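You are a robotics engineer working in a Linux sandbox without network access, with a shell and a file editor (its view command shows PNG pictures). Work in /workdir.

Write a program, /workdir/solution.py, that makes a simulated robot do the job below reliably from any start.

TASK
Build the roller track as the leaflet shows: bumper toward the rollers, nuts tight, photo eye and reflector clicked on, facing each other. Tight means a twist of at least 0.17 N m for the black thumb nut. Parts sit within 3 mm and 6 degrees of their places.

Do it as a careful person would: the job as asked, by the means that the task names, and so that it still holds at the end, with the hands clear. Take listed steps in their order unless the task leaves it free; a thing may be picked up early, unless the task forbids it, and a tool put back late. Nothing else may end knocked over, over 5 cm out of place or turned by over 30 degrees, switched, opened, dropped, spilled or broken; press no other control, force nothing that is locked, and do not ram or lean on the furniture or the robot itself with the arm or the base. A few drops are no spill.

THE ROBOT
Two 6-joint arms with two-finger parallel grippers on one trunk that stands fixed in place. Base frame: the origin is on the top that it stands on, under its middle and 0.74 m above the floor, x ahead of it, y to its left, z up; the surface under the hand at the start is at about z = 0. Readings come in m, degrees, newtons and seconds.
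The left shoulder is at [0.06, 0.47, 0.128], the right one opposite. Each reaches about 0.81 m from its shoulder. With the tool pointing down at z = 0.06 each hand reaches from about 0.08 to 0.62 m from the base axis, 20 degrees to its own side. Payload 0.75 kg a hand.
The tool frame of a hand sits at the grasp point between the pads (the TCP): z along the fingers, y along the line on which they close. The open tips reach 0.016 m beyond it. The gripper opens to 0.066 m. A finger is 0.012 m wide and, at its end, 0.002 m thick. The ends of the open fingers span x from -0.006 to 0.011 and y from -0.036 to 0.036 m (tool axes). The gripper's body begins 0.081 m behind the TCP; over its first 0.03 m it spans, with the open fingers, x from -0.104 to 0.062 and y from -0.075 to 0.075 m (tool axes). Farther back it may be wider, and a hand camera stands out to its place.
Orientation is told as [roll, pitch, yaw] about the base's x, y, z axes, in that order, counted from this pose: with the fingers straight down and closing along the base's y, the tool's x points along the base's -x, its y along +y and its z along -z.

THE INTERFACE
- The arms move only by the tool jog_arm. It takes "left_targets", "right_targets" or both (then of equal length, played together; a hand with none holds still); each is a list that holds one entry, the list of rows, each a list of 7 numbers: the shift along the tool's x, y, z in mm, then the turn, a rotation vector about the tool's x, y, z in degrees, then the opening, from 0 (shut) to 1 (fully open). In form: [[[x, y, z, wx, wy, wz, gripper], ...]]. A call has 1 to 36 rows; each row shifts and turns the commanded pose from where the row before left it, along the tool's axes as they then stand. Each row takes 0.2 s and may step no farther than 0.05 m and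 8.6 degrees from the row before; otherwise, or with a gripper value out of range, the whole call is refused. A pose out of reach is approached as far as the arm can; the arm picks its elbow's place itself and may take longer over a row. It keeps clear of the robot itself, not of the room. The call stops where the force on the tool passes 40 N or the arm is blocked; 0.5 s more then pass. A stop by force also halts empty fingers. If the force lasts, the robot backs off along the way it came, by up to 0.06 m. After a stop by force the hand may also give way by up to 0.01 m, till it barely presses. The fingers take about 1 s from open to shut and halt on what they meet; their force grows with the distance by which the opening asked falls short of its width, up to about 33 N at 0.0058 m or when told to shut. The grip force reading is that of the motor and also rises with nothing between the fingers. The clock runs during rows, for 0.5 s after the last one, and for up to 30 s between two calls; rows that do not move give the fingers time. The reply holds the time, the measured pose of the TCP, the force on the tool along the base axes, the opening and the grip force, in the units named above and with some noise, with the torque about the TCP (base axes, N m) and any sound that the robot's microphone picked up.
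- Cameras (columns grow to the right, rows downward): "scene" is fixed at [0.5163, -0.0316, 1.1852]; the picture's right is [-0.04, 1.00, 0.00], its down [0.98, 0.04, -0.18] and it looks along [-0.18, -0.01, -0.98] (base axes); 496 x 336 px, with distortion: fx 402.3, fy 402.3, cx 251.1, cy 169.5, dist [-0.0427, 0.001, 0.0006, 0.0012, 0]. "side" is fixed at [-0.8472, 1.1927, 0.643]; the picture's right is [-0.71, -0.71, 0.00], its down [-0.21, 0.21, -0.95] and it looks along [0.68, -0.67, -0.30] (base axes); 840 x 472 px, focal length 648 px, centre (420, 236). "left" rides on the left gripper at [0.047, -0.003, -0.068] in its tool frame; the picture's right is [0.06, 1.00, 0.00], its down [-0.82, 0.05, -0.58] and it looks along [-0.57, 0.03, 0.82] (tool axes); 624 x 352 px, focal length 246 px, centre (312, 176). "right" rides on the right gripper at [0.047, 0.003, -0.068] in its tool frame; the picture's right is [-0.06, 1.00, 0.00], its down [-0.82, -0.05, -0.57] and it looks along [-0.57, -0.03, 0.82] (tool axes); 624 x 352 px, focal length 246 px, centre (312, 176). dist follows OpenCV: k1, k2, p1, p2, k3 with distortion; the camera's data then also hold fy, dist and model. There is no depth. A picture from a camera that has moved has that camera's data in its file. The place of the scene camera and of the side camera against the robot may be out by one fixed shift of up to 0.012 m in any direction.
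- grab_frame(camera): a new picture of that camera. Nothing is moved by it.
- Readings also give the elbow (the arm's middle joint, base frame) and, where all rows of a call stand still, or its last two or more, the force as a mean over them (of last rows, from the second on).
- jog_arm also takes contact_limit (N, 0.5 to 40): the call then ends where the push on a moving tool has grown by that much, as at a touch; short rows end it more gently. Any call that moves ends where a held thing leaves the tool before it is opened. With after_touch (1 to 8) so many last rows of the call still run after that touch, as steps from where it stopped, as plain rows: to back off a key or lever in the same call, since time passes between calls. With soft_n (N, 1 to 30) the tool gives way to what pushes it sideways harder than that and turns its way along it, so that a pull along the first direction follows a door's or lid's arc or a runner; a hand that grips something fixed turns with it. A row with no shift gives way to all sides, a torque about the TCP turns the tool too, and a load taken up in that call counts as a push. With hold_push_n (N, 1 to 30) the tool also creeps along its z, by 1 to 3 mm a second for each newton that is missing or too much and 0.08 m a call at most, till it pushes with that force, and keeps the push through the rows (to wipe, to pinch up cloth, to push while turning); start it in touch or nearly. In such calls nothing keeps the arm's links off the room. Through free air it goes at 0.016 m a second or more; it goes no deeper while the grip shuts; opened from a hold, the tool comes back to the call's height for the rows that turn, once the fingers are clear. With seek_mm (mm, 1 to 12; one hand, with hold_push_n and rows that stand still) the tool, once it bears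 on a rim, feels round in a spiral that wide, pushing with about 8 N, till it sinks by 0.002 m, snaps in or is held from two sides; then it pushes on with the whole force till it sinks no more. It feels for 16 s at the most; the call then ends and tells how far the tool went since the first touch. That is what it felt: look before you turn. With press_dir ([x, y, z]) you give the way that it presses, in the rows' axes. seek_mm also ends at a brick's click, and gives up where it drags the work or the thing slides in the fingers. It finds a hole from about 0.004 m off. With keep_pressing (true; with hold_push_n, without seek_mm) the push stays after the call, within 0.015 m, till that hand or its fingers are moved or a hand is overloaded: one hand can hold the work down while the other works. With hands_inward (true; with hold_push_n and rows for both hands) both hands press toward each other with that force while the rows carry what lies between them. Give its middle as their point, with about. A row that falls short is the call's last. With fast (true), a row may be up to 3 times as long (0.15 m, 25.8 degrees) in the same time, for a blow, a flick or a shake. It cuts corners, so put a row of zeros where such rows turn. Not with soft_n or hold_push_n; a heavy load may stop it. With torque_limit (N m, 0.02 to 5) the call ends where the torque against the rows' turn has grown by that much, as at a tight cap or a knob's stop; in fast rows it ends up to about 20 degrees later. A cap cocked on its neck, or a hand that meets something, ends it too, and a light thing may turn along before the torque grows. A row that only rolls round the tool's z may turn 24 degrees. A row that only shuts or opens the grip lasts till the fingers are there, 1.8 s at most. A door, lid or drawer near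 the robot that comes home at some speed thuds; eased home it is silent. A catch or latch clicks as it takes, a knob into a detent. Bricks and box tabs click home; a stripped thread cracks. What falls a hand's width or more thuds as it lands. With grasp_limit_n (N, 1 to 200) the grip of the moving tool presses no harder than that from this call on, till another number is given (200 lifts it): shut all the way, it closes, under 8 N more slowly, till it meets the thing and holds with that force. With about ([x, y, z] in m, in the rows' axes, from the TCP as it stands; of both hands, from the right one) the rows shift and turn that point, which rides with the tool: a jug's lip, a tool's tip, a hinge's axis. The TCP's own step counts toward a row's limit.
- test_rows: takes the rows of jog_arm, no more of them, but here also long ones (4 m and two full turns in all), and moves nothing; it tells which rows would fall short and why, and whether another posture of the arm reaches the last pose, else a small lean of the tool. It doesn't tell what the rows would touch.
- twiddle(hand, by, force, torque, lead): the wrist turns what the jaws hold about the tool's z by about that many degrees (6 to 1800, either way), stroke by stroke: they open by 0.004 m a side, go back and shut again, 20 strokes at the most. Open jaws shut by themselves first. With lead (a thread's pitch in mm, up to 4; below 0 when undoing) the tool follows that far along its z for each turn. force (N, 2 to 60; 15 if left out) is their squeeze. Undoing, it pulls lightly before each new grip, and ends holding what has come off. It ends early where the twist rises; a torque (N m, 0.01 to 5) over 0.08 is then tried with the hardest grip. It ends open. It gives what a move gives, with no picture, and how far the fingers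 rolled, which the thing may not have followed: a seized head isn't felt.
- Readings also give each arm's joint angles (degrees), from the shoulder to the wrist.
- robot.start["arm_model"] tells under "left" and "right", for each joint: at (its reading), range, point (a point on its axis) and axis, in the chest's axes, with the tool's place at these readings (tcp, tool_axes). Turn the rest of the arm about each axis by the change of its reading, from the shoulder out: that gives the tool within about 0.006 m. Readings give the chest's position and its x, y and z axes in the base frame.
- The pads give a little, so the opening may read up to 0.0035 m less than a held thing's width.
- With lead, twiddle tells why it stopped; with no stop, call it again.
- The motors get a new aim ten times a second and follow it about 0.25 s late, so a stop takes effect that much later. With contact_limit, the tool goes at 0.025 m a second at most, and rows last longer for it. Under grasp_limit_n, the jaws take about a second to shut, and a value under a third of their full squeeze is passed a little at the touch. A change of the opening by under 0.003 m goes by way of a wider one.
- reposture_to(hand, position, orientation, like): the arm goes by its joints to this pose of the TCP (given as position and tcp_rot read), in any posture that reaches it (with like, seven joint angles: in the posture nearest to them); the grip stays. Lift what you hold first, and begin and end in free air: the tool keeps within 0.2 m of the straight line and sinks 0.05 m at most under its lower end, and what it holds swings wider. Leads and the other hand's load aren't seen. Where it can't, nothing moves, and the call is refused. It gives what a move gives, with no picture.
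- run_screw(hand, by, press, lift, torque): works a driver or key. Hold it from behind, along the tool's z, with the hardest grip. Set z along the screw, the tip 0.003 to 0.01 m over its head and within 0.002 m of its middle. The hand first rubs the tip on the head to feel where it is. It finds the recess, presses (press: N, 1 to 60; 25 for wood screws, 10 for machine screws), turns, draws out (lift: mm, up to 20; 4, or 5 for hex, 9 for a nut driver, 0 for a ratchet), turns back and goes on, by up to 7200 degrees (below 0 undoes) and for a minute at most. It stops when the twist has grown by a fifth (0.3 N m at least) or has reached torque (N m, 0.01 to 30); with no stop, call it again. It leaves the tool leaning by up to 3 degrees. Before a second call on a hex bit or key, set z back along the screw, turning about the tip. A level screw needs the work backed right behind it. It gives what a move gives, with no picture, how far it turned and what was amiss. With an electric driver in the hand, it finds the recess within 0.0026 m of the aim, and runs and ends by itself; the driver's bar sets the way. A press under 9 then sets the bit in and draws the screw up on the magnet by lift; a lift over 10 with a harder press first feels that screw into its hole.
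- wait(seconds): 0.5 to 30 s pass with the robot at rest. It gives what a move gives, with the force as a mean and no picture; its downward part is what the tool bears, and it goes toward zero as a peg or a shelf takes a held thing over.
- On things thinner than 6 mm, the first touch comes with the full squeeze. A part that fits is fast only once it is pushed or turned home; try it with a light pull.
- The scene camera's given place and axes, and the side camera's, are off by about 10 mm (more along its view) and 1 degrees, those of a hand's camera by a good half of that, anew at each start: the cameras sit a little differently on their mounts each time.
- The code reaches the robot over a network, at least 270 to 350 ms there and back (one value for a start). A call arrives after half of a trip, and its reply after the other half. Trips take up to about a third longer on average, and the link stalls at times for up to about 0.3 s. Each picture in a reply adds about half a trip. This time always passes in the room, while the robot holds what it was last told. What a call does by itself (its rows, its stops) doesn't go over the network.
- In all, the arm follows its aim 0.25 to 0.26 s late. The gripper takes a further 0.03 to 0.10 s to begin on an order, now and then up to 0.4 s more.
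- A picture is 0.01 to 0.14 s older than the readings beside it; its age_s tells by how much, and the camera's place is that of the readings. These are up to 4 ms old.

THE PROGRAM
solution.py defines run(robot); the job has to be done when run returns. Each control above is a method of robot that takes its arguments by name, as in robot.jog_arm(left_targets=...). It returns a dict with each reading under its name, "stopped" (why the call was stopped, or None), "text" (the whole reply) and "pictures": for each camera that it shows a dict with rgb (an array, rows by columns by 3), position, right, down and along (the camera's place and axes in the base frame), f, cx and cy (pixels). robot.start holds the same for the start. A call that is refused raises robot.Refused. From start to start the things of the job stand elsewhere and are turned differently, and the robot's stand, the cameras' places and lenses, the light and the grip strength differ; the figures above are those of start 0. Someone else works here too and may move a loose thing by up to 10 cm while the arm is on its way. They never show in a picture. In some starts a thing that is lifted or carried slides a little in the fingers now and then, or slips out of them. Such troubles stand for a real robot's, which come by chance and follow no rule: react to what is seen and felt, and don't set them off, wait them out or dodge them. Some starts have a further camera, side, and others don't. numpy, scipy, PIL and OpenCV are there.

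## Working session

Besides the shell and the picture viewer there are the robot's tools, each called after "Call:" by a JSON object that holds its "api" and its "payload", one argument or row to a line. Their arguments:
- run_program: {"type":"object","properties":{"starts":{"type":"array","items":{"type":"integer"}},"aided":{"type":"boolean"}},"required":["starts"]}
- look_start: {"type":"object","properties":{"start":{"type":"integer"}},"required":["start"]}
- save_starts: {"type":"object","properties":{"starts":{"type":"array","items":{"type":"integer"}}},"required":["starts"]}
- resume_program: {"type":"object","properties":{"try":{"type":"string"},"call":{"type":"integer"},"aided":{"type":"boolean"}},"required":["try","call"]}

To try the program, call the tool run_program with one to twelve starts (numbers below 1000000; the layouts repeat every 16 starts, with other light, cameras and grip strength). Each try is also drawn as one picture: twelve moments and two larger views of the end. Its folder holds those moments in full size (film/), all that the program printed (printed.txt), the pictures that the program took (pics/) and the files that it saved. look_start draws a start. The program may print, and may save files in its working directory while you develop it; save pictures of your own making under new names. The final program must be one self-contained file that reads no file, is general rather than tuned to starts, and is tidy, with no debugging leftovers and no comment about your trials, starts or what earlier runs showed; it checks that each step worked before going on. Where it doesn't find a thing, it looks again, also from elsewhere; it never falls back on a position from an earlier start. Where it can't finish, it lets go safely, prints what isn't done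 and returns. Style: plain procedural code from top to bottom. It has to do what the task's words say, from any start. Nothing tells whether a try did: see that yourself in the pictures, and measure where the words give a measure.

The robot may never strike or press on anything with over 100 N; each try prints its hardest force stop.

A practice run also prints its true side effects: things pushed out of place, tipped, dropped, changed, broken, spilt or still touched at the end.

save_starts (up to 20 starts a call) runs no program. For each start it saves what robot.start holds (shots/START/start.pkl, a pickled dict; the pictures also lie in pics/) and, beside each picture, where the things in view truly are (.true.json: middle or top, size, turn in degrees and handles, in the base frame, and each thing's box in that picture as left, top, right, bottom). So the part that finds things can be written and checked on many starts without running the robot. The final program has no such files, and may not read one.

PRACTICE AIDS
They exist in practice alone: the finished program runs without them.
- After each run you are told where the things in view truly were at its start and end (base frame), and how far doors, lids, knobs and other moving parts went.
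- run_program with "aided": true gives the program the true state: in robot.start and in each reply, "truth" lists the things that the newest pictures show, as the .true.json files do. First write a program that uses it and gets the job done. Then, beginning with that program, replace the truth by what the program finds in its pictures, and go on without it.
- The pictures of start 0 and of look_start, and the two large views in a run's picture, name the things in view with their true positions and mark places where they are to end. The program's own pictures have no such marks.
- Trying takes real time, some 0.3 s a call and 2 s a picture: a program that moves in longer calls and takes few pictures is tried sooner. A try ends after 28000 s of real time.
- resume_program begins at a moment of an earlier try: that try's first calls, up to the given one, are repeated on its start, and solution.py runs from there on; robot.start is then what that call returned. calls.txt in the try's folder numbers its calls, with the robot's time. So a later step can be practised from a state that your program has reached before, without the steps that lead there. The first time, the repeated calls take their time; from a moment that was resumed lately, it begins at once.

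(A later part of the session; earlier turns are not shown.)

```bash
cd /workdir && ls && wc -l src/*.py && cat src/g_find.py
```

```text
dev
pics
runs
shots
solution.py
src
src_021
src_022
src_023
src_024
start0
tools
v
   169 src/a_geo.py
    59 src/b_shapes.py
   229 src/c_see.py
   262 src/d_arm.py
   281 src/e_plan.py
   127 src/f_move.py
   573 src/g_find.py
   482 src/h_work.py
  2182 total


# ---------------------------------------------------------------- finding things

CELLS = np.dstack([*np.mgrid[-100:760:2, -650:650:2], np.full((430, 650), 18)]).astype(np.float32)
ANY = (-9, 9)
COLOURS = dict(table=((-0.4, -0.1), (0.11, 0.35), (-0.6, 0.5)), white=((-0.15, 0.2), (-0.2, 0.12), (0.15, 9)), steel=((-0.2, 0.2), (-0.2, 0.15), (-0.4, 9)),
               teal=((-9, -0.12), (-9, 0.1), (-0.5, 9)), orange=((0.35, 9), (-9, -0.3), ANY), yellow=((-0.1, 0.4), (-9, -0.35), ANY),
               red=((0.3, 9), (-0.3, 9), ANY), blue=(ANY, (0.33, 9), ANY), black=((-0.2, 0.2), (-0.2, 0.16), (-9, -0.05)))
FACES = [spin(X, a) for a in (0, 90, 180, 270)]
BOXES = [spin(Z, a) @ face for a in range(0, 360, 30) for face in FACES + [spin(Y, 90), spin(Y, -90)]]
# Of each part: its colours, the least score that counts as a find, and then what it may look like from above:
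# colour (None for dark), length, width, ways to rest.
LOOKS = {
    'rail': (['teal'], 0.3, ('teal', 285, 14, FACES[:2])),
    'strip': (['steel'], 0.3, ('white', 285, 16, FACES)),
    'end stop': (['yellow', 'black'], 0.22, ('yellow', 136, 14, HALF_TURN), ('yellow', 136, 50, [a @ b for a in HALF_TURN for b in FACES[1::2]])),
    'orange roller': (['orange'], 0.18, ('orange', 110, 20, FACES[:1])),
    'steel roller': (['steel'], 0.15, ('white', 112, 14, FACES[:1]), ('steel', 112, 20, FACES[:1])),
    'photo eye': (['blue', 'red'], 0.22, ('blue', 24, 24, BOXES)),
    'nut': (['black'], 0.28, (None, 6, 6, FACES[::2]), (None, 22, 22, FACES[::2] + [spin(Z, a) @ spin(X, b) for a in range(0, 360, 30) for b in (45, 90)])),
    'reflector': (['black', 'red'], 0.3, ('red', 20, 20, BOXES), (None, 24, 24, BOXES))}


def on_plane(pic, pixels, height):
    """Where the rays through these pixels meet a level plane."""
    rays = np.c_[(pixels - pic['centre']) / pic['f'], np.ones(len(pixels))] @ pic['pose'][:3, :3].T
    eye = pic['pose'][:3, 3]
    return eye + rays * (height - eye[2]) / np.minimum(rays[:, 2:], -0.05)


def patches(pic, value, levels, height):
    """The patches in which a value passes each level, as seen on a level plane: pose (x along the patch), length and width."""
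    for level in levels:
        for contour in cv2.findContours((value > level).astype(np.uint8), cv2.RETR_LIST, cv2.CHAIN_APPROX_SIMPLE)[0]:
            if cv2.contourArea(contour, True) < -4:
                (x, y), (a, b), turn = cv2.minAreaRect(on_plane(pic, contour[:, 0], height)[:, :2].astype(np.float32))
                if -80 < x < 720 and abs(y) < 680:
                    yield pose((x, y, height), (turn + 90 * (b > a)) * Z), max(a, b), min(a, b)


def level(T):
    return pose(T[:3, 3] * [1, 1, 0], heading(T[:3, 0]) * Z)


def on_table(pic, T):
    """A pose from a far camera, slid along the line of sight until it stands on the table."""
    sight = T[:3, 3] - pic['pose'][:3, 3]
    return level(shifted(T, -sight * T[2, 3] / sight[2]))


def spot_bed(pic):
    """Poses of the bed that suit a picture, best first. Its two long sides are bright."""
    bright = cv2.GaussianBlur(pic['rgb'][..., 1].astype(np.float32), (0, 0), 0.7)
    lines = np.array([[(x, y, 18) for x in range(-135, 136, 10)] for y in (-65, 65, -40, 40, -88, 88)])
    guesses = []
    for T, length, width in patches(pic, bright, np.percentile(bright, 99.7) * np.array([0.55, 0.7, 0.85]), 18):
        if 100 < length < 380 and width < 60:
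            for x in np.arange(-10, 11) * 10:
                for y in (-65, 65):
                    guess = T @ pose((x, y, -18))
                    shades = sample(bright, project(pic, carry(inv(pic['pose']) @ guess, lines))).mean(1)
                    guesses.append((shades[:2].min() + shades[:2].mean() - 2 * shades[2:].max(), guess))
    chosen = []
    for _, guess in sorted(guesses, key=lambda pair: -pair[0]):
        if len(chosen) < 3 and all(norm(guess[:3, 3] - T[:3, 3]) > 35 for T in chosen):
            chosen.append(guess)
    fits = [hunt(pic, built(), T @ flip, np.diag([12, 5, 10, 1, 1, 2])) for T in chosen for flip in HALF_TURN]
    return sorted(fits, key=lambda fit: -fit['match'])


def spot_leaflet(pic):
    fits = [hunt(pic, LEAFLET, pose((x, y, 0)), np.diag([20, 30, 5, 1, 1, 2])) for x in (440, 480, 520, 560, 600) for y in (-45, 45)]
    return max(fits, key=lambda fit: fit['match'])


def viewpoint(hand, target, distance, aside, slant, points):
    """A pose for seeing a place from about this many degrees aside of the shoulder, clear of the points, or None."""
    sight = carry(MOUNT[hand], distance * unit([0, -0.1, 1]))
    facing = heading(target - SHOULDER[hand]) + aside
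    turns, pitches = np.mgrid[-160:161:20, -40:36:15].reshape(2, -1)
    poses = np.array([pose(target, (facing + turn) * Z) @ pose(turn=(180 + pitch) * Y) @ pose(-sight) for turn, pitch in zip(turns, pitches)])
    costs = strain(hand, poses) + ((pitches - 35 + slant) / 30) ** 2 + (turns / 70) ** 2
    return next((poses[k] for k in np.argsort(costs) if costs[k] < 9 and clearance(poses[k], gripper(0, 66), points) >= 20), None)


def aside_for(hand, target, line):
    """How far aside of its shoulder a hand should stand to see a place more or less along a line."""
    return np.clip((heading(line) - heading(target - SHOULDER[hand]) + 90) % 180 - 90, -50, 50)


def look_at(hand, target, distance, aside=0, slant=7):
    """A picture of a place, or None if there is no room to take it."""
    view = viewpoint(hand, target, distance, aside, slant, obstacles())
    if view is None:
        return None
    park(other(hand))
    travel(hand, view, None if held(hand) else 66)
    return look(hand)


def scene():
    """A picture from the fixed camera, with both arms out of the way."""
    for hand in HANDS:
        park(hand)
    return grab('scene')


def find_bed(hand):
    """Finds the bed in the scene picture, and then exactly in a hand's picture. Gives how far the two differ."""
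    far = scene()
    for rough in (on_table(far, fit['pose'])[:3, 3] for fit in spot_bed(far)[:3]):
        for aside in (0, 60, -60):
            pic = look_at(hand, rough, 270, aside)
            for fit in spot_bed(pic)[:1] if pic else ():
                world['bed'] = level(fit['pose'])
                world['doubt'][30:, 30:] += np.diag([15, 15, 4]) ** 2
                if fit['match'] > 0.35 and sight_bed(pic)['match'] > 0.35:
                    return world['bed'][:3, 3] - rough
    raise Setback('the bed is not to be seen')


def raw_tints(pic):
    red, green, blue = np.log(cv2.GaussianBlur(pic['rgb'], (0, 0), 0.6).astype(np.float32) + 8).transpose(2, 0, 1)
    return np.dstack([red - green, blue - green, green])


def table_tint(pics):
    """How a camera renders the table, which is the bluest of the large things around the bed."""
    tint = np.vstack([raw_tints(pic)[::4, ::4].reshape(-1, 3) for pic in pics])
    return np.median(tint[np.argsort(tint[:, 1] - tint[:, 0])][len(tint) * 70 // 100:len(tint) * 95 // 100], axis=0)


def calibrate():
    """Learns the cameras' mounts and colours, the places of the leaflet and the bed, and how the arms' readings err."""
    pictures = world['robot'].start['pictures']
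    far = prepare(pictures['scene'])
    world['leaflet'] = on_table(far, spot_leaflet(far)['pose'])
    world['fixtures'] = fixtures()
    for hand in HANDS:
        if find_mount(hand, prepare(pictures[hand])) < 0.7:
            park(hand)
            find_mount(hand, look(hand))
    world['scene_error'] = find_bed('right')
    for hand, side in (('right', -1), ('left', 1)):
        pics = (look_at(hand, world['bed'][:3, 3] + (x, 40 * side, 0), 230, aside * side) for x, aside in ((0, 10), (50, -60), (-40, 80)))
        pics = [pic for pic in pics if pic and sight_bed(pic)['match'] > 0.4]
        if len(pics) < 2:
            raise Setback(f'the {hand} camera does not make out the bed')
        arms[hand]['table'] = table_tint(pics)
    world['leaflet'] = shifted(world['leaflet'], world['scene_error'])
    world['fixtures'] = fixtures()


def survey(aside):
    """Pictures of the whole table."""
    spots = [(290, 110), (110, 80), (50, 270), (170, 210), (230, 330), (270, 540), (400, 370), (510, 540), (570, 340), (440, 160)]
    pics = []
    for hand, side in (('left', 1), ('right', -1)):
        for x, y in spots:
            pic = look_at(hand, np.array([x, y * side, 0]), 290, aside * side)
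            if pic:
                if abs(y) < 150:
                    sight_bed(pic)
                pics.append(pic)
    return pics


def tint_picture(pic):
    """For each pixel, times 500: redness, blueness and brightness, judged by the table's blue, and the way to the fingers or the rim."""
    if 'tints' not in pic:
        tint, usual = raw_tints(pic), arms[pic['hand']]['table']
        v, u = np.mgrid[:tint.shape[0]:4, :tint.shape[1]:4]
        rays = np.c_[(np.c_[u.ravel(), v.ravel()] - pic['centre']) / pic['f'], np.ones(u.size)]
        free = ~hidden(np.zeros(3), 300 * rays, pic['fingers'], 1.5).reshape(u.shape)
        table = tint[::4, ::4][free]
        table = table[norm(table[:, :2] - usual[:2]) < 0.12]
        table = (np.median(table, axis=0) if len(table) > 200 else usual) - [-0.24, 0.21, 0]
        free = cv2.distanceTransform(np.pad(free, 1).astype(np.uint8), cv2.DIST_L2, 3)[1:-1, 1:-1]
        pic['tints'] = (500 * np.dstack([tint - table, cv2.resize(4 * free - 4, tint.shape[1::-1]).clip(max=50)])).astype(np.int16)
    return pic['tints']


def tints(pic, points):
    seen = carry(inv(pic['pose']), points)
    return sample(tint_picture(pic), project(pic, seen)) * (seen[..., 2:] > 0) / 500


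def suits(colour, tint):
    """How well tints suit a colour, from 0 to 1. Each of the three has a range, with soft ends."""
    low, high = np.array(COLOURS[colour]).T
    return (np.minimum(tint[..., :3] - low, high - tint[..., :3]) / [0.15, 0.12, 0.3] + 0.5).clip(0, 1).min(-1)


def plan_view(pics, steepness=40):
    """The table's tints from above, each cell mainly from the pictures that see it most steeply."""
    total, weights = 0, 1e-30
    for pic in pics:
        tint = tints(pic, CELLS)
        weight = (tint[..., 3:].clip(0, 12) / 12) ** 2 * unit(pic['pose'][:3, 3] - CELLS)[..., 2:] ** steepness
        total, weights = total + tint[..., :3] * weight, weights + weight
    return (total / weights).astype(np.float32)


def cells(points):
    index = ((points[..., :2] - CELLS[0, 0, :2]) / 2).round().astype(int).clip(0, np.array(CELLS.shape[:2]) - 1)
    return index[..., 0], index[..., 1]


def covered(points):
    """The cells of the plan view that lie under these points, or nearly."""
    mask = np.zeros(CELLS.shape[:2], np.uint8)
    mask[cells(points)] = 1
    return cv2.dilate(mask, np.ones((5, 5))) > 0


def zones(length, width, turn, half):
    """Weights for the mean over an oblong in the plan view, and over a band along each of its ends and sides."""
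    along, across = np.tensordot(spin(Z, -turn)[:2, :2], 2 * np.mgrid[-half:half + 1, -half:half + 1], 1)
    outs = np.array([along - length / 2, -along - length / 2, across - width / 2, -across - width / 2])
    side = outs.argmax(0)
    out = outs.max(0) - 6 * (length > 50) * (side < 2)
    areas = np.array([(0.5 - outs.max(0) / 2).clip(0, 1), *((out > 1.5) & (out < 4 + width / 4) & (side == k) for k in range(4))])
    return areas / areas.sum((1, 2), keepdims=True)


def peaks(value, length, width, taken):
    """The oblongs of this size in which a value of the plan view stands out from all sides: by how much, and their poses."""
    half = int(length / 4) + 8
    best, turns, found = np.zeros_like(value), np.zeros_like(value), []
    for turn in np.linspace(0, 180, int(length / width * 3.3) if length > width else 1, endpoint=False):
        score = cv2.filter2D(value, -1, np.tensordot([1, -0.1, -0.1, -0.4, -0.4], zones(length, width, turn, half), 1)) * ~taken
        best, turns = np.maximum(best, score), np.where(score > best, turn, turns)
    padded = np.pad(value, half, 'edge')
    while len(found) < 60 and best.max() > 0.08:
        i, j = np.unravel_index(best.argmax(), best.shape)
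        means = (zones(length, width, turns[i, j], half) * padded[i:i + 2 * half + 1, j:j + 2 * half + 1]).sum((1, 2))
        T = pose(CELLS[i, j] * [1, 1, 0], turns[i, j] * Z)
        found.append((means[0] - (means[1:].max() + np.sort(means[1:])[-2]) / 2, T))
        corners = carry(T, np.array([(-1, -1, 0), (-1, 1, 0), (1, 1, 0), (1, -1, 0)]) * (length / 2 + 8, width / 2 + 8, 0))
        cv2.fillConvexPoly(best, ((corners - CELLS[0, 0])[:, 1::-1] / 2).round().astype(np.int32), 0)
    return sorted(found, key=lambda peak: -peak[0])


def best_views(pics, points):
    """The pictures that show these points, the clearest first."""
    sizes = [np.mean(tints(pic, points)[:, 3] > 2) / norm(points.mean(0) - pic['pose'][:3, 3]) ** 3 for pic in pics]
    return [pics[k] for k in np.argsort(sizes)[::-1] if sizes[k] > 0.2 * max(sizes)]


@functools.cache
def painted(name):
    """Points on a part for each of its colours. The second colour is that of its last solid."""
    solids = KINDS[name]['shape']['solids']
    clouds = [cloud(dict(solids=some), 2) for some in ([solids[:-1], solids[-1:]] if len(LOOKS[name][0]) > 1 else [solids])]
    return [points[np.random.default_rng(0).choice(len(points), 150)] for points in clouds]


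def colouring(name, T, pics):
    """How well the pictures bear out the colours of a part at T."""
    solids, votes = moved(dict(KINDS[name]['shape'], edges=[], tubes=[]), T)['solids'], []
    for colour, points in zip(LOOKS[name][0], painted(name)):
        points, agree = carry(T, points), []
        for pic in pics:
            tint = tints(pic, points)
            agree.extend(suits(colour, tint[(tint[:, 3] > 0) & ~hidden(pic['pose'][:3, 3], points, solids + pic['blocking'], -0.3)]))
        votes.append((np.sum(agree) + 3) / (len(agree) + 10))
    return np.mean(votes)


def cuts(pic, T):
    """Lines across a roller at T: their direction in its frame, the ways along and across it, and the tints there."""
    across = unit(np.cross(carry(inv(T), pic['pose'][:3, 3]), X))
    xs, ways = np.mgrid[-46:47:4, -12:12.1:0.5]
    return across, xs, ways, tints(pic, carry(T, xs[..., None] * X + ways[..., None] * across))


def gleam(T, pics):
    """The share of a steel roller's length on which it shows a colourless bright line between dark flanks."""
    votes = [0.5]
    for tint in (cuts(pic, T)[3] for pic in pics):
        tint = tint[tint[:, 10:-10, 3].min(1) > 0]
        line = np.where(suits('steel', tint * [1, 1, 0, 0]) > 0.5, tint[..., 2], -9)[:, 14:-14].max(1)
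        votes.extend(((line - np.maximum(tint[:, :16, 2].min(1), tint[:, -16:, 2].min(1))) / 0.3).clip(0, 1))
< truncated lines 309-333 >
...[0.16]))
    return np.clip(0.85 + 1.5 * (roughness[0] - roughness[1]), 0.6, 1)


def examine(name, T, spread, pics, witnesses):
    """Fits a part to one picture after another. Gives the weight of the evidence, how well edges and colours suit, and the pose."""
    matches, counts = [], []
    for pic in pics if name == 'steel roller' else ():
        T, spread = on_shine(pic, T, spread)
    for pic in pics:
        fit = track(pic, KINDS[name]['shape'], T, spread, pic['blocking'], 2)
        matches.append(fit['match'])
        counts.append(fit['count'] + 0.1)
        if fit['match'] > 0.3:
            left = np.linalg.inv(np.linalg.inv(spread @ spread.T) + fit['told'])
            T, spread = fit['pose'], np.linalg.cholesky(left + np.diag([1, 1, 1, 0.4, 0.4, 0.4]) ** 2)
    score = np.average(matches, weights=counts) * (0.3 + 0.7 * colouring(name, T, witnesses)) * (gleam(T, witnesses) if name == 'steel roller' else 1)
    return score * np.sqrt(np.mean(counts)) * (socket_bonus(name, T, witnesses) if name in CLICKING else 1), score, T


def near_bed(points, margin):
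    return (np.abs(carry(inv(world['bed']), points)[..., :2] - (13, 0)) < (163 + margin, 75 + margin)).all(-1)


def recognise(name, spot, rests, pics, aloft=False):
    """The most likely pose of a part that rests in one of these ways at a spot, and how likely it is. Aloft, it may lie or lean on the bed."""
    its, guesses = KINDS[name], []
    floors, doubt = ((3, 18, 33, 48), 8) if aloft else ((4,), 4)
    tilt = np.degrees(np.arctan(30 / max(its['size'].max(), 100))) if aloft else 5 if its['small'] else 2
    pics = best_views(pics, carry(spot, its['cloud'][::11] - its['middle'] + (np.mean(floors) + 10) * Z))[:4]
    for rest, floor in itertools.product(rests, floors) if pics else ():
        T = spot @ rest @ pose(-its['middle'])
        T = shifted(T, (floor - carry(T, its['cloud'])[:, 2].min()) * Z)
        spread = loose(T, its['middle'], np.array([5, 5, doubt]), np.array([tilt, tilt, 12 if its['small'] else 2 + 3 * aloft]))
        guesses.append(examine(name, T, spread, pics[:1], pics))
    for keep, high, degrees in ((8, 8, tilt / 2), (3, 4, 3), (3, 2, 2)) if aloft else ((4, 4, 6 if its['small'] else 2),):
        best = [T for _, _, T in sorted(guesses, key=lambda guess: -guess[0])[:keep]]
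        guesses = [examine(name, T, loose(T, its['middle'], np.array([2.5, 2.5, high]), degrees), pics + pics[:1], pics) for T in best]
    return max(guesses, key=lambda guess: guess[0], default=(0, 0, spot))[1:]


def hue(name, pic):
    """How much each pixel looks like a long part, from -1 to 1. It is 0 on the fingers and on known things that look alike."""
    tint, colour = tint_picture(pic) / np.float32(500), LOOKS[name][2][0]
    value = suits(colour, tint)
    if colour == 'white':
        disc = cv2.getStructuringElement(cv2.MORPH_ELLIPSE, (37, 37) if name == 'strip' else (17, 17))
        value = suits('steel', tint * [1, 1, 0, 0]) * (cv2.morphologyEx(tint[..., 2].copy(), cv2.MORPH_TOPHAT, disc) / 0.3).clip(0, 1)
    value = cv2.GaussianBlur((2 * value - 1).astype(np.float32), (0, 0), 1.5)
    alike = blocking({}, [thing for thing in world['things'] if LOOKS[thing['kind']][2][0] == colour], colour == 'white')
    known = np.zeros(value.shape, np.uint8)
    for corners, _ in alike:
        seen = carry(inv(pic['pose']), corners)
        if seen[:, 2].min() > 20 and corners[:, 2].max() > 12:
            cv2.fillConvexPoly(known, cv2.convexHull(project(pic, seen).round().astype(np.int32)), 1)
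    return np.where(cv2.dilate(known, np.ones((3, 3))), np.minimum(value, 0), value) * (tint[..., 3] > 0)


def trace(name, spot, pics):
    """Finds a long part near a spot, however it lies or leans, by the pose that best fills its colour in the pictures. Gives how well, and the pose."""
    its, centre, dice = KINDS[name], KINDS[name]['middle'] * [1, 0, 1], np.random.default_rng(0)
    hull = ConvexHull((its['cloud'] - centre) * ((1, 0.3, 0.3) if name == 'steel roller' else 1))
    a, b, c = hull.points[hull.simplices].transpose(1, 0, 2)
    areas = norm(np.cross(b - a, c - a))
    faces = dice.choice(len(areas), 200, p=areas / areas.sum())
    points = np.einsum('nk,knj->nj', dice.dirichlet((1, 1, 1), 200), [a[faces], b[faces], c[faces]])
    wide = np.array([14, 10, 16, 60, 1300 / its['size'][0], 8])
    ways, hues = dice.normal(size=(3000, 6)) * wide + [0, 0, 40, 0, 0, 0], [hue(name, pic) for pic in pics]
    for share in 0.5 * 0.78 ** np.arange(13):
        poses = np.tile(np.eye(4), (len(ways), 1, 1))
        poses[:, :3] = np.dstack([Rotation.from_euler('xyz', ways[:, 3:], degrees=True).as_matrix(), ways[:, :3]])
        scores = 0
        for pic, image in zip(pics, hues):
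            views = inv(pic['pose']) @ spot @ poses
            turns = views[:, :3, :3].transpose(0, 2, 1)
            seen = points @ turns + views[:, None, :3, 3]
            facing = -(hull.equations[faces, :3] @ turns * unit(seen)).sum(-1)
            scores = scores + 4 * (facing.clip(0) * sample(image, project(pic, seen))).mean(1) / len(pics)
        order = np.argsort(-scores)
        ways = np.vstack([ways[order[:80]], np.repeat(ways[order[:80]], 7, 0) + dice.normal(size=(560, 6)) * wide * share * dice.random((560, 6)).round()])
    turns = [a @ b for a in HALF_TURN for b in FACES[::2]] if name == 'end stop' else LOOKS[name][2][-1]
    spread = adjoint(pose(centre)) @ np.diag([4, 2, 2, 4 if name == 'end stop' else 12, 1, 1])
    fits = [examine(name, spot @ poses[order[0]] @ turn @ pose(-centre), spread, pics + pics, pics) for turn in turns]
    return scores[order[0]] / 2, max(fits, key=lambda fit: fit[0])[2]


def missing(name):
    return KINDS[name]['count'] - sum(thing['kind'] == name for thing in world['things'])


def overlaps(thing, others):
    """Whether a thing's middle lies within one of the others."""
    for each in others:
        its = KINDS[each['kind']]
        if (np.abs(carry(inv(where(each)), middle(thing)) - its['middle']) < its['size'] / 2 + 3).all():
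            return True
    return False


def off_limits(plan):
    """The cells of a plan view in which no part can lie: off the table, under the leaflet, at the pole and at the feet of the arms."""
    at_leaflet = carry(inv(world['leaflet']), CELLS)
    blue = cv2.erode((suits('table', plan) > 0.5).astype(np.uint8), np.ones((7, 7)))
    world['bare'] = world['bare'] | (blue > 0)
    barred = ((at_leaflet[..., 0] > -8) & (np.abs(at_leaflet[..., 1]) < 222)) | ((CELLS[..., 0] < 50) & (np.abs(CELLS[..., 1]) < 55))
    barred |= norm((np.abs(CELLS) - SHOULDER['left'])[..., :2]) < 100
    if blue.any():
        barred |= cv2.fillConvexPoly(np.ones_like(blue), cv2.convexHull(cv2.findNonZero(blue)), 0) > 0
    return barred


def loose_part(name, T):
    """How a small part lies, and what is near it, is not sure until it has been inspected."""
    return dict(kind=name, on='table', pose=T, sure=not KINDS[name]['small'], near=np.zeros((0, 3)), home=[], jams=0, tries=0)


def misses_at(name, T):
    """How often a closer look has found no such part there."""
    return sum(kind == name and norm((carry(T, KINDS[name]['middle']) - point)[:2]) < 10 for kind, point in world['misses'])


def candidates(name, plan, taken, pics):
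    """The things that may be parts of this kind, the likeliest first. A place at which a closer look found nothing counts less."""
    found, small = [], KINDS[name]['small']
    if name == 'reflector':   # its top may glare from straight above, so its sides have to show too
        plan = plan_view(pics, 4)
    for colour, length, width, rests in LOOKS[name][2:]:
        value = suits(colour, plan) if colour else -plan[..., 1:].sum(-1).clip(-1.2, 0.3)
        for contrast, spot in peaks(value.astype(np.float32), length, width, taken)[:missing(name) + (3 if colour else 8)]:
            if contrast > 0.05:
                score, T = recognise(name, spot, rests, pics)
                found.append(dict(loose_part(name, T), score=score * 0.7 ** misses_at(name, T) * (1 if small else min(1, contrast / 0.4))))
    return sorted(found, key=lambda thing: -thing['score'])


def take_stock(pics, wanted=None):
    """Adds the parts on the table that the pictures show and that are not known yet, the long ones first. Of the wanted kind, a hint will do."""
    if not pics:
        return
    plan = plan_view(pics)
    barred = off_limits(plan) | near_bed(CELLS, 4) | covered(carry(world['bed'], BED_CLOUD))
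    taken = barred.copy()
    for name in filter(missing, LOOKS):
        lying = [thing for thing in world['things'] if thing['on'] not in HANDS]
        for thing in lying:
            taken |= covered(carry(where(thing), KINDS[thing['kind']]['cloud']))
        for pic in pics:
            pic['blocking'] = blocking({}, lying)
        found = candidates(name, plan, taken, pics)
        log('  stock', name, *(f"{t['score']:.2f}" for t in found[:missing(name) + 2]))
        for thing in found:
            least = LOOKS[name][1] * (0.55 if name == wanted and not loose_parts(name) else 1)
            if missing(name) and thing['score'] > least and not barred[cells(middle(thing))] and not overlaps(thing, world['things']):
                world['things'].append(thing)


def nearest_hand(point):
    return min(HANDS, key=lambda hand: norm(point - SHOULDER[hand]))


def look_around(spot, distance, slant):
    """Pictures of a place from three sides, as far as there is room."""
    pics = []
    for pic in filter(None, (look_at(nearest_hand(spot), spot, distance, aside * (70 + slant), slant) for aside in (-1, 0, 1))):
        if near_bed(spot, 30):
            sight_bed(pic)
        pics.append(pic)
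    return pics


def surroundings(pics, spot):
    """Points on the tray and on the bright tops of its pegs around a spot, where most of the pictures that see there agree."""
    found = []
    for height in (TRAY - 2, TRAY + 5, TRAY + 8, TRAY + 11):
        grid, votes, voters = spot * [1, 1, 0] + np.dstack([*np.mgrid[-40:40:0.5, -40:40:0.5], np.full((160, 160), height)]), 0, 0
        for pic in pics:
            red, blue, bright, free = tints(pic, grid).astype(np.float32).transpose(2, 0, 1)
            eye = pic['pose'][:3, 3]
            if height < TRAY:
                marks = cv2.morphologyEx((blue - red < 0.25).astype(np.uint8), cv2.MORPH_OPEN, np.ones((9, 9)))
            else:
                marks = (cv2.morphologyEx(bright, cv2.MORPH_TOPHAT, np.ones((15, 15))) > 0.25) & (bright > -0.1)
                marks = cv2.dilate(cv2.morphologyEx(marks.astype(np.uint8), cv2.MORPH_OPEN, np.ones((3, 3))), np.ones((3, 3)))
            ends = eye + (grid - eye).reshape(-1, 3) * (1.25 if height < TRAY else 1)
            shown = (free > 0) & ~hidden(eye, ends, blocking(pic, world['things'], False), 1).reshape(free.shape)
            votes, voters = votes + marks * shown, voters + 1 * shown
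        agreed = cv2.morphologyEx((votes > 0.55 * voters).astype(np.uint8), cv2.MORPH_OPEN, np.ones((3, 3))) > 0
        found.append(grid[::3, ::3][agreed[::3, ::3]])
    return np.vstack(found)


def inspect(thing):
    """Looks closely at a small part from three sides, and works out anew how it lies and what stands around it."""
    name, spot = thing['kind'], middle(thing)
    pics, aloft = look_around(spot, 160, 40), near_bed(spot, 12)
    for pic in pics:
        pic['blocking'] = blocking(pic, [t for t in world['things'] if t is not thing])
    score, T = recognise(name, pose(spot * [1, 1, 0]), LOOKS[name][-1][-1], pics, aloft)
    log('INSPECT', score, unstep(inv(where(thing)) @ T), T[2, :3])
    if score < LOOKS[name][1]:
        miss(thing)
    rest = at_rest(name, T)
    thing.update(pose=T if rest is None else rest, sure=True)
    if not aloft:
        thing['near'] = surroundings(pics, middle(thing))


def miss(thing):
    world['misses'].append((thing['kind'], middle(thing)))
    lose(thing, 'is not where it was')


def loose_parts(name):
    return [thing for thing in world['things'] if thing['kind'] == name and thing['on'] == 'table']


def overview():
    """A picture from the fixed camera, with the pose that the bed has in it."""
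    pic = scene()
    return dict(pic, pose=shifted(pic['pose'], world['scene_error']), bed=world['bed'])


def changes(name, old, new):
    """The places at which two overviews differ in the size of a part, the clearest first. The bed may have been shifted in between."""
    views = ((new, CELLS), (old, CELLS), (old, carry(old['bed'] @ inv(new['bed']), CELLS)))
    now, *before = (sample(raw_tints(pic), project(pic, carry(inv(pic['pose']), points))) for pic, points in views)
    change = np.min([norm(now - then - np.median(now - then, axis=(0, 1))) for then in before], axis=0).clip(0, 0.6)
    found = [peak for _, length, width, _ in LOOKS[name][2:] if length > 10 for peak in peaks(change, length, width, np.abs(CELLS[..., 1]) > 520)]
    found = [spot for _, spot in sorted(found, key=lambda peak: -peak[0])]
    return [spot for k, spot in enumerate(found) if all(norm((spot - T)[:3, 3]) > 12 for T in found[:k])]


def find_stray(name):
    """Looks for a part at the places that have changed since the last overview. It may have fallen on the bed."""
    unsettle_bed(2)
    found, new = [], overview()
    for spot in changes(name, world['overview'], new)[:5]:
        aloft = near_bed(spot[:3, 3], 55)
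        pics = look_around(spot[:3, 3] + (10 + 20 * aloft) * Z, 210, 28)
        for pic in pics:
            pic['blocking'] = blocking(pic, world['things'])
        score, T = recognise(name, spot, LOOKS[name][-1][-1], pics, aloft) if KINDS[name]['small'] or not pics else trace(name, spot, pics)
        log('STRAY', name, spot[:2, 3], heading(spot[:3, 0]), aloft, round(score, 2), carry(T, KINDS[name]['middle']), T[2, :3])
        if not overlaps(loose_part(name, T), world['things']):
            found.append((score * 0.7 ** misses_at(name, T), T))
            if found[-1][0] > 0.3:
                break
    score, T = max(found, key=lambda fit: fit[0], default=(0, None))
    if score > 0.8 * LOOKS[name][1]:
        world['things'].append(loose_part(name, T))


def search_table(name):
    """Looks for parts that are not known: around where one went missing, where the table has changed, everywhere, and at last all over again."""
    spot, world['lost'], known = world['lost'], None, len(loose_parts(name))
    if spot is not None and not near_bed(spot, 30):
        take_stock(look_around(spot * [1, 1, 0], 290, 7))
    if len(loose_parts(name)) == known and missing(name) and world['surveys']:
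        find_stray(name)
    for afresh in (False, True):
        if not loose_parts(name):
            world['things'] = [thing for thing in world['things'] if thing['on'] != 'table' or not afresh]
            pics = survey((0, 70, -70, 35)[world['surveys'] % 4])
            take_stock(pics, name if world['surveys'] else None)
            world['surveys'] += 1
```

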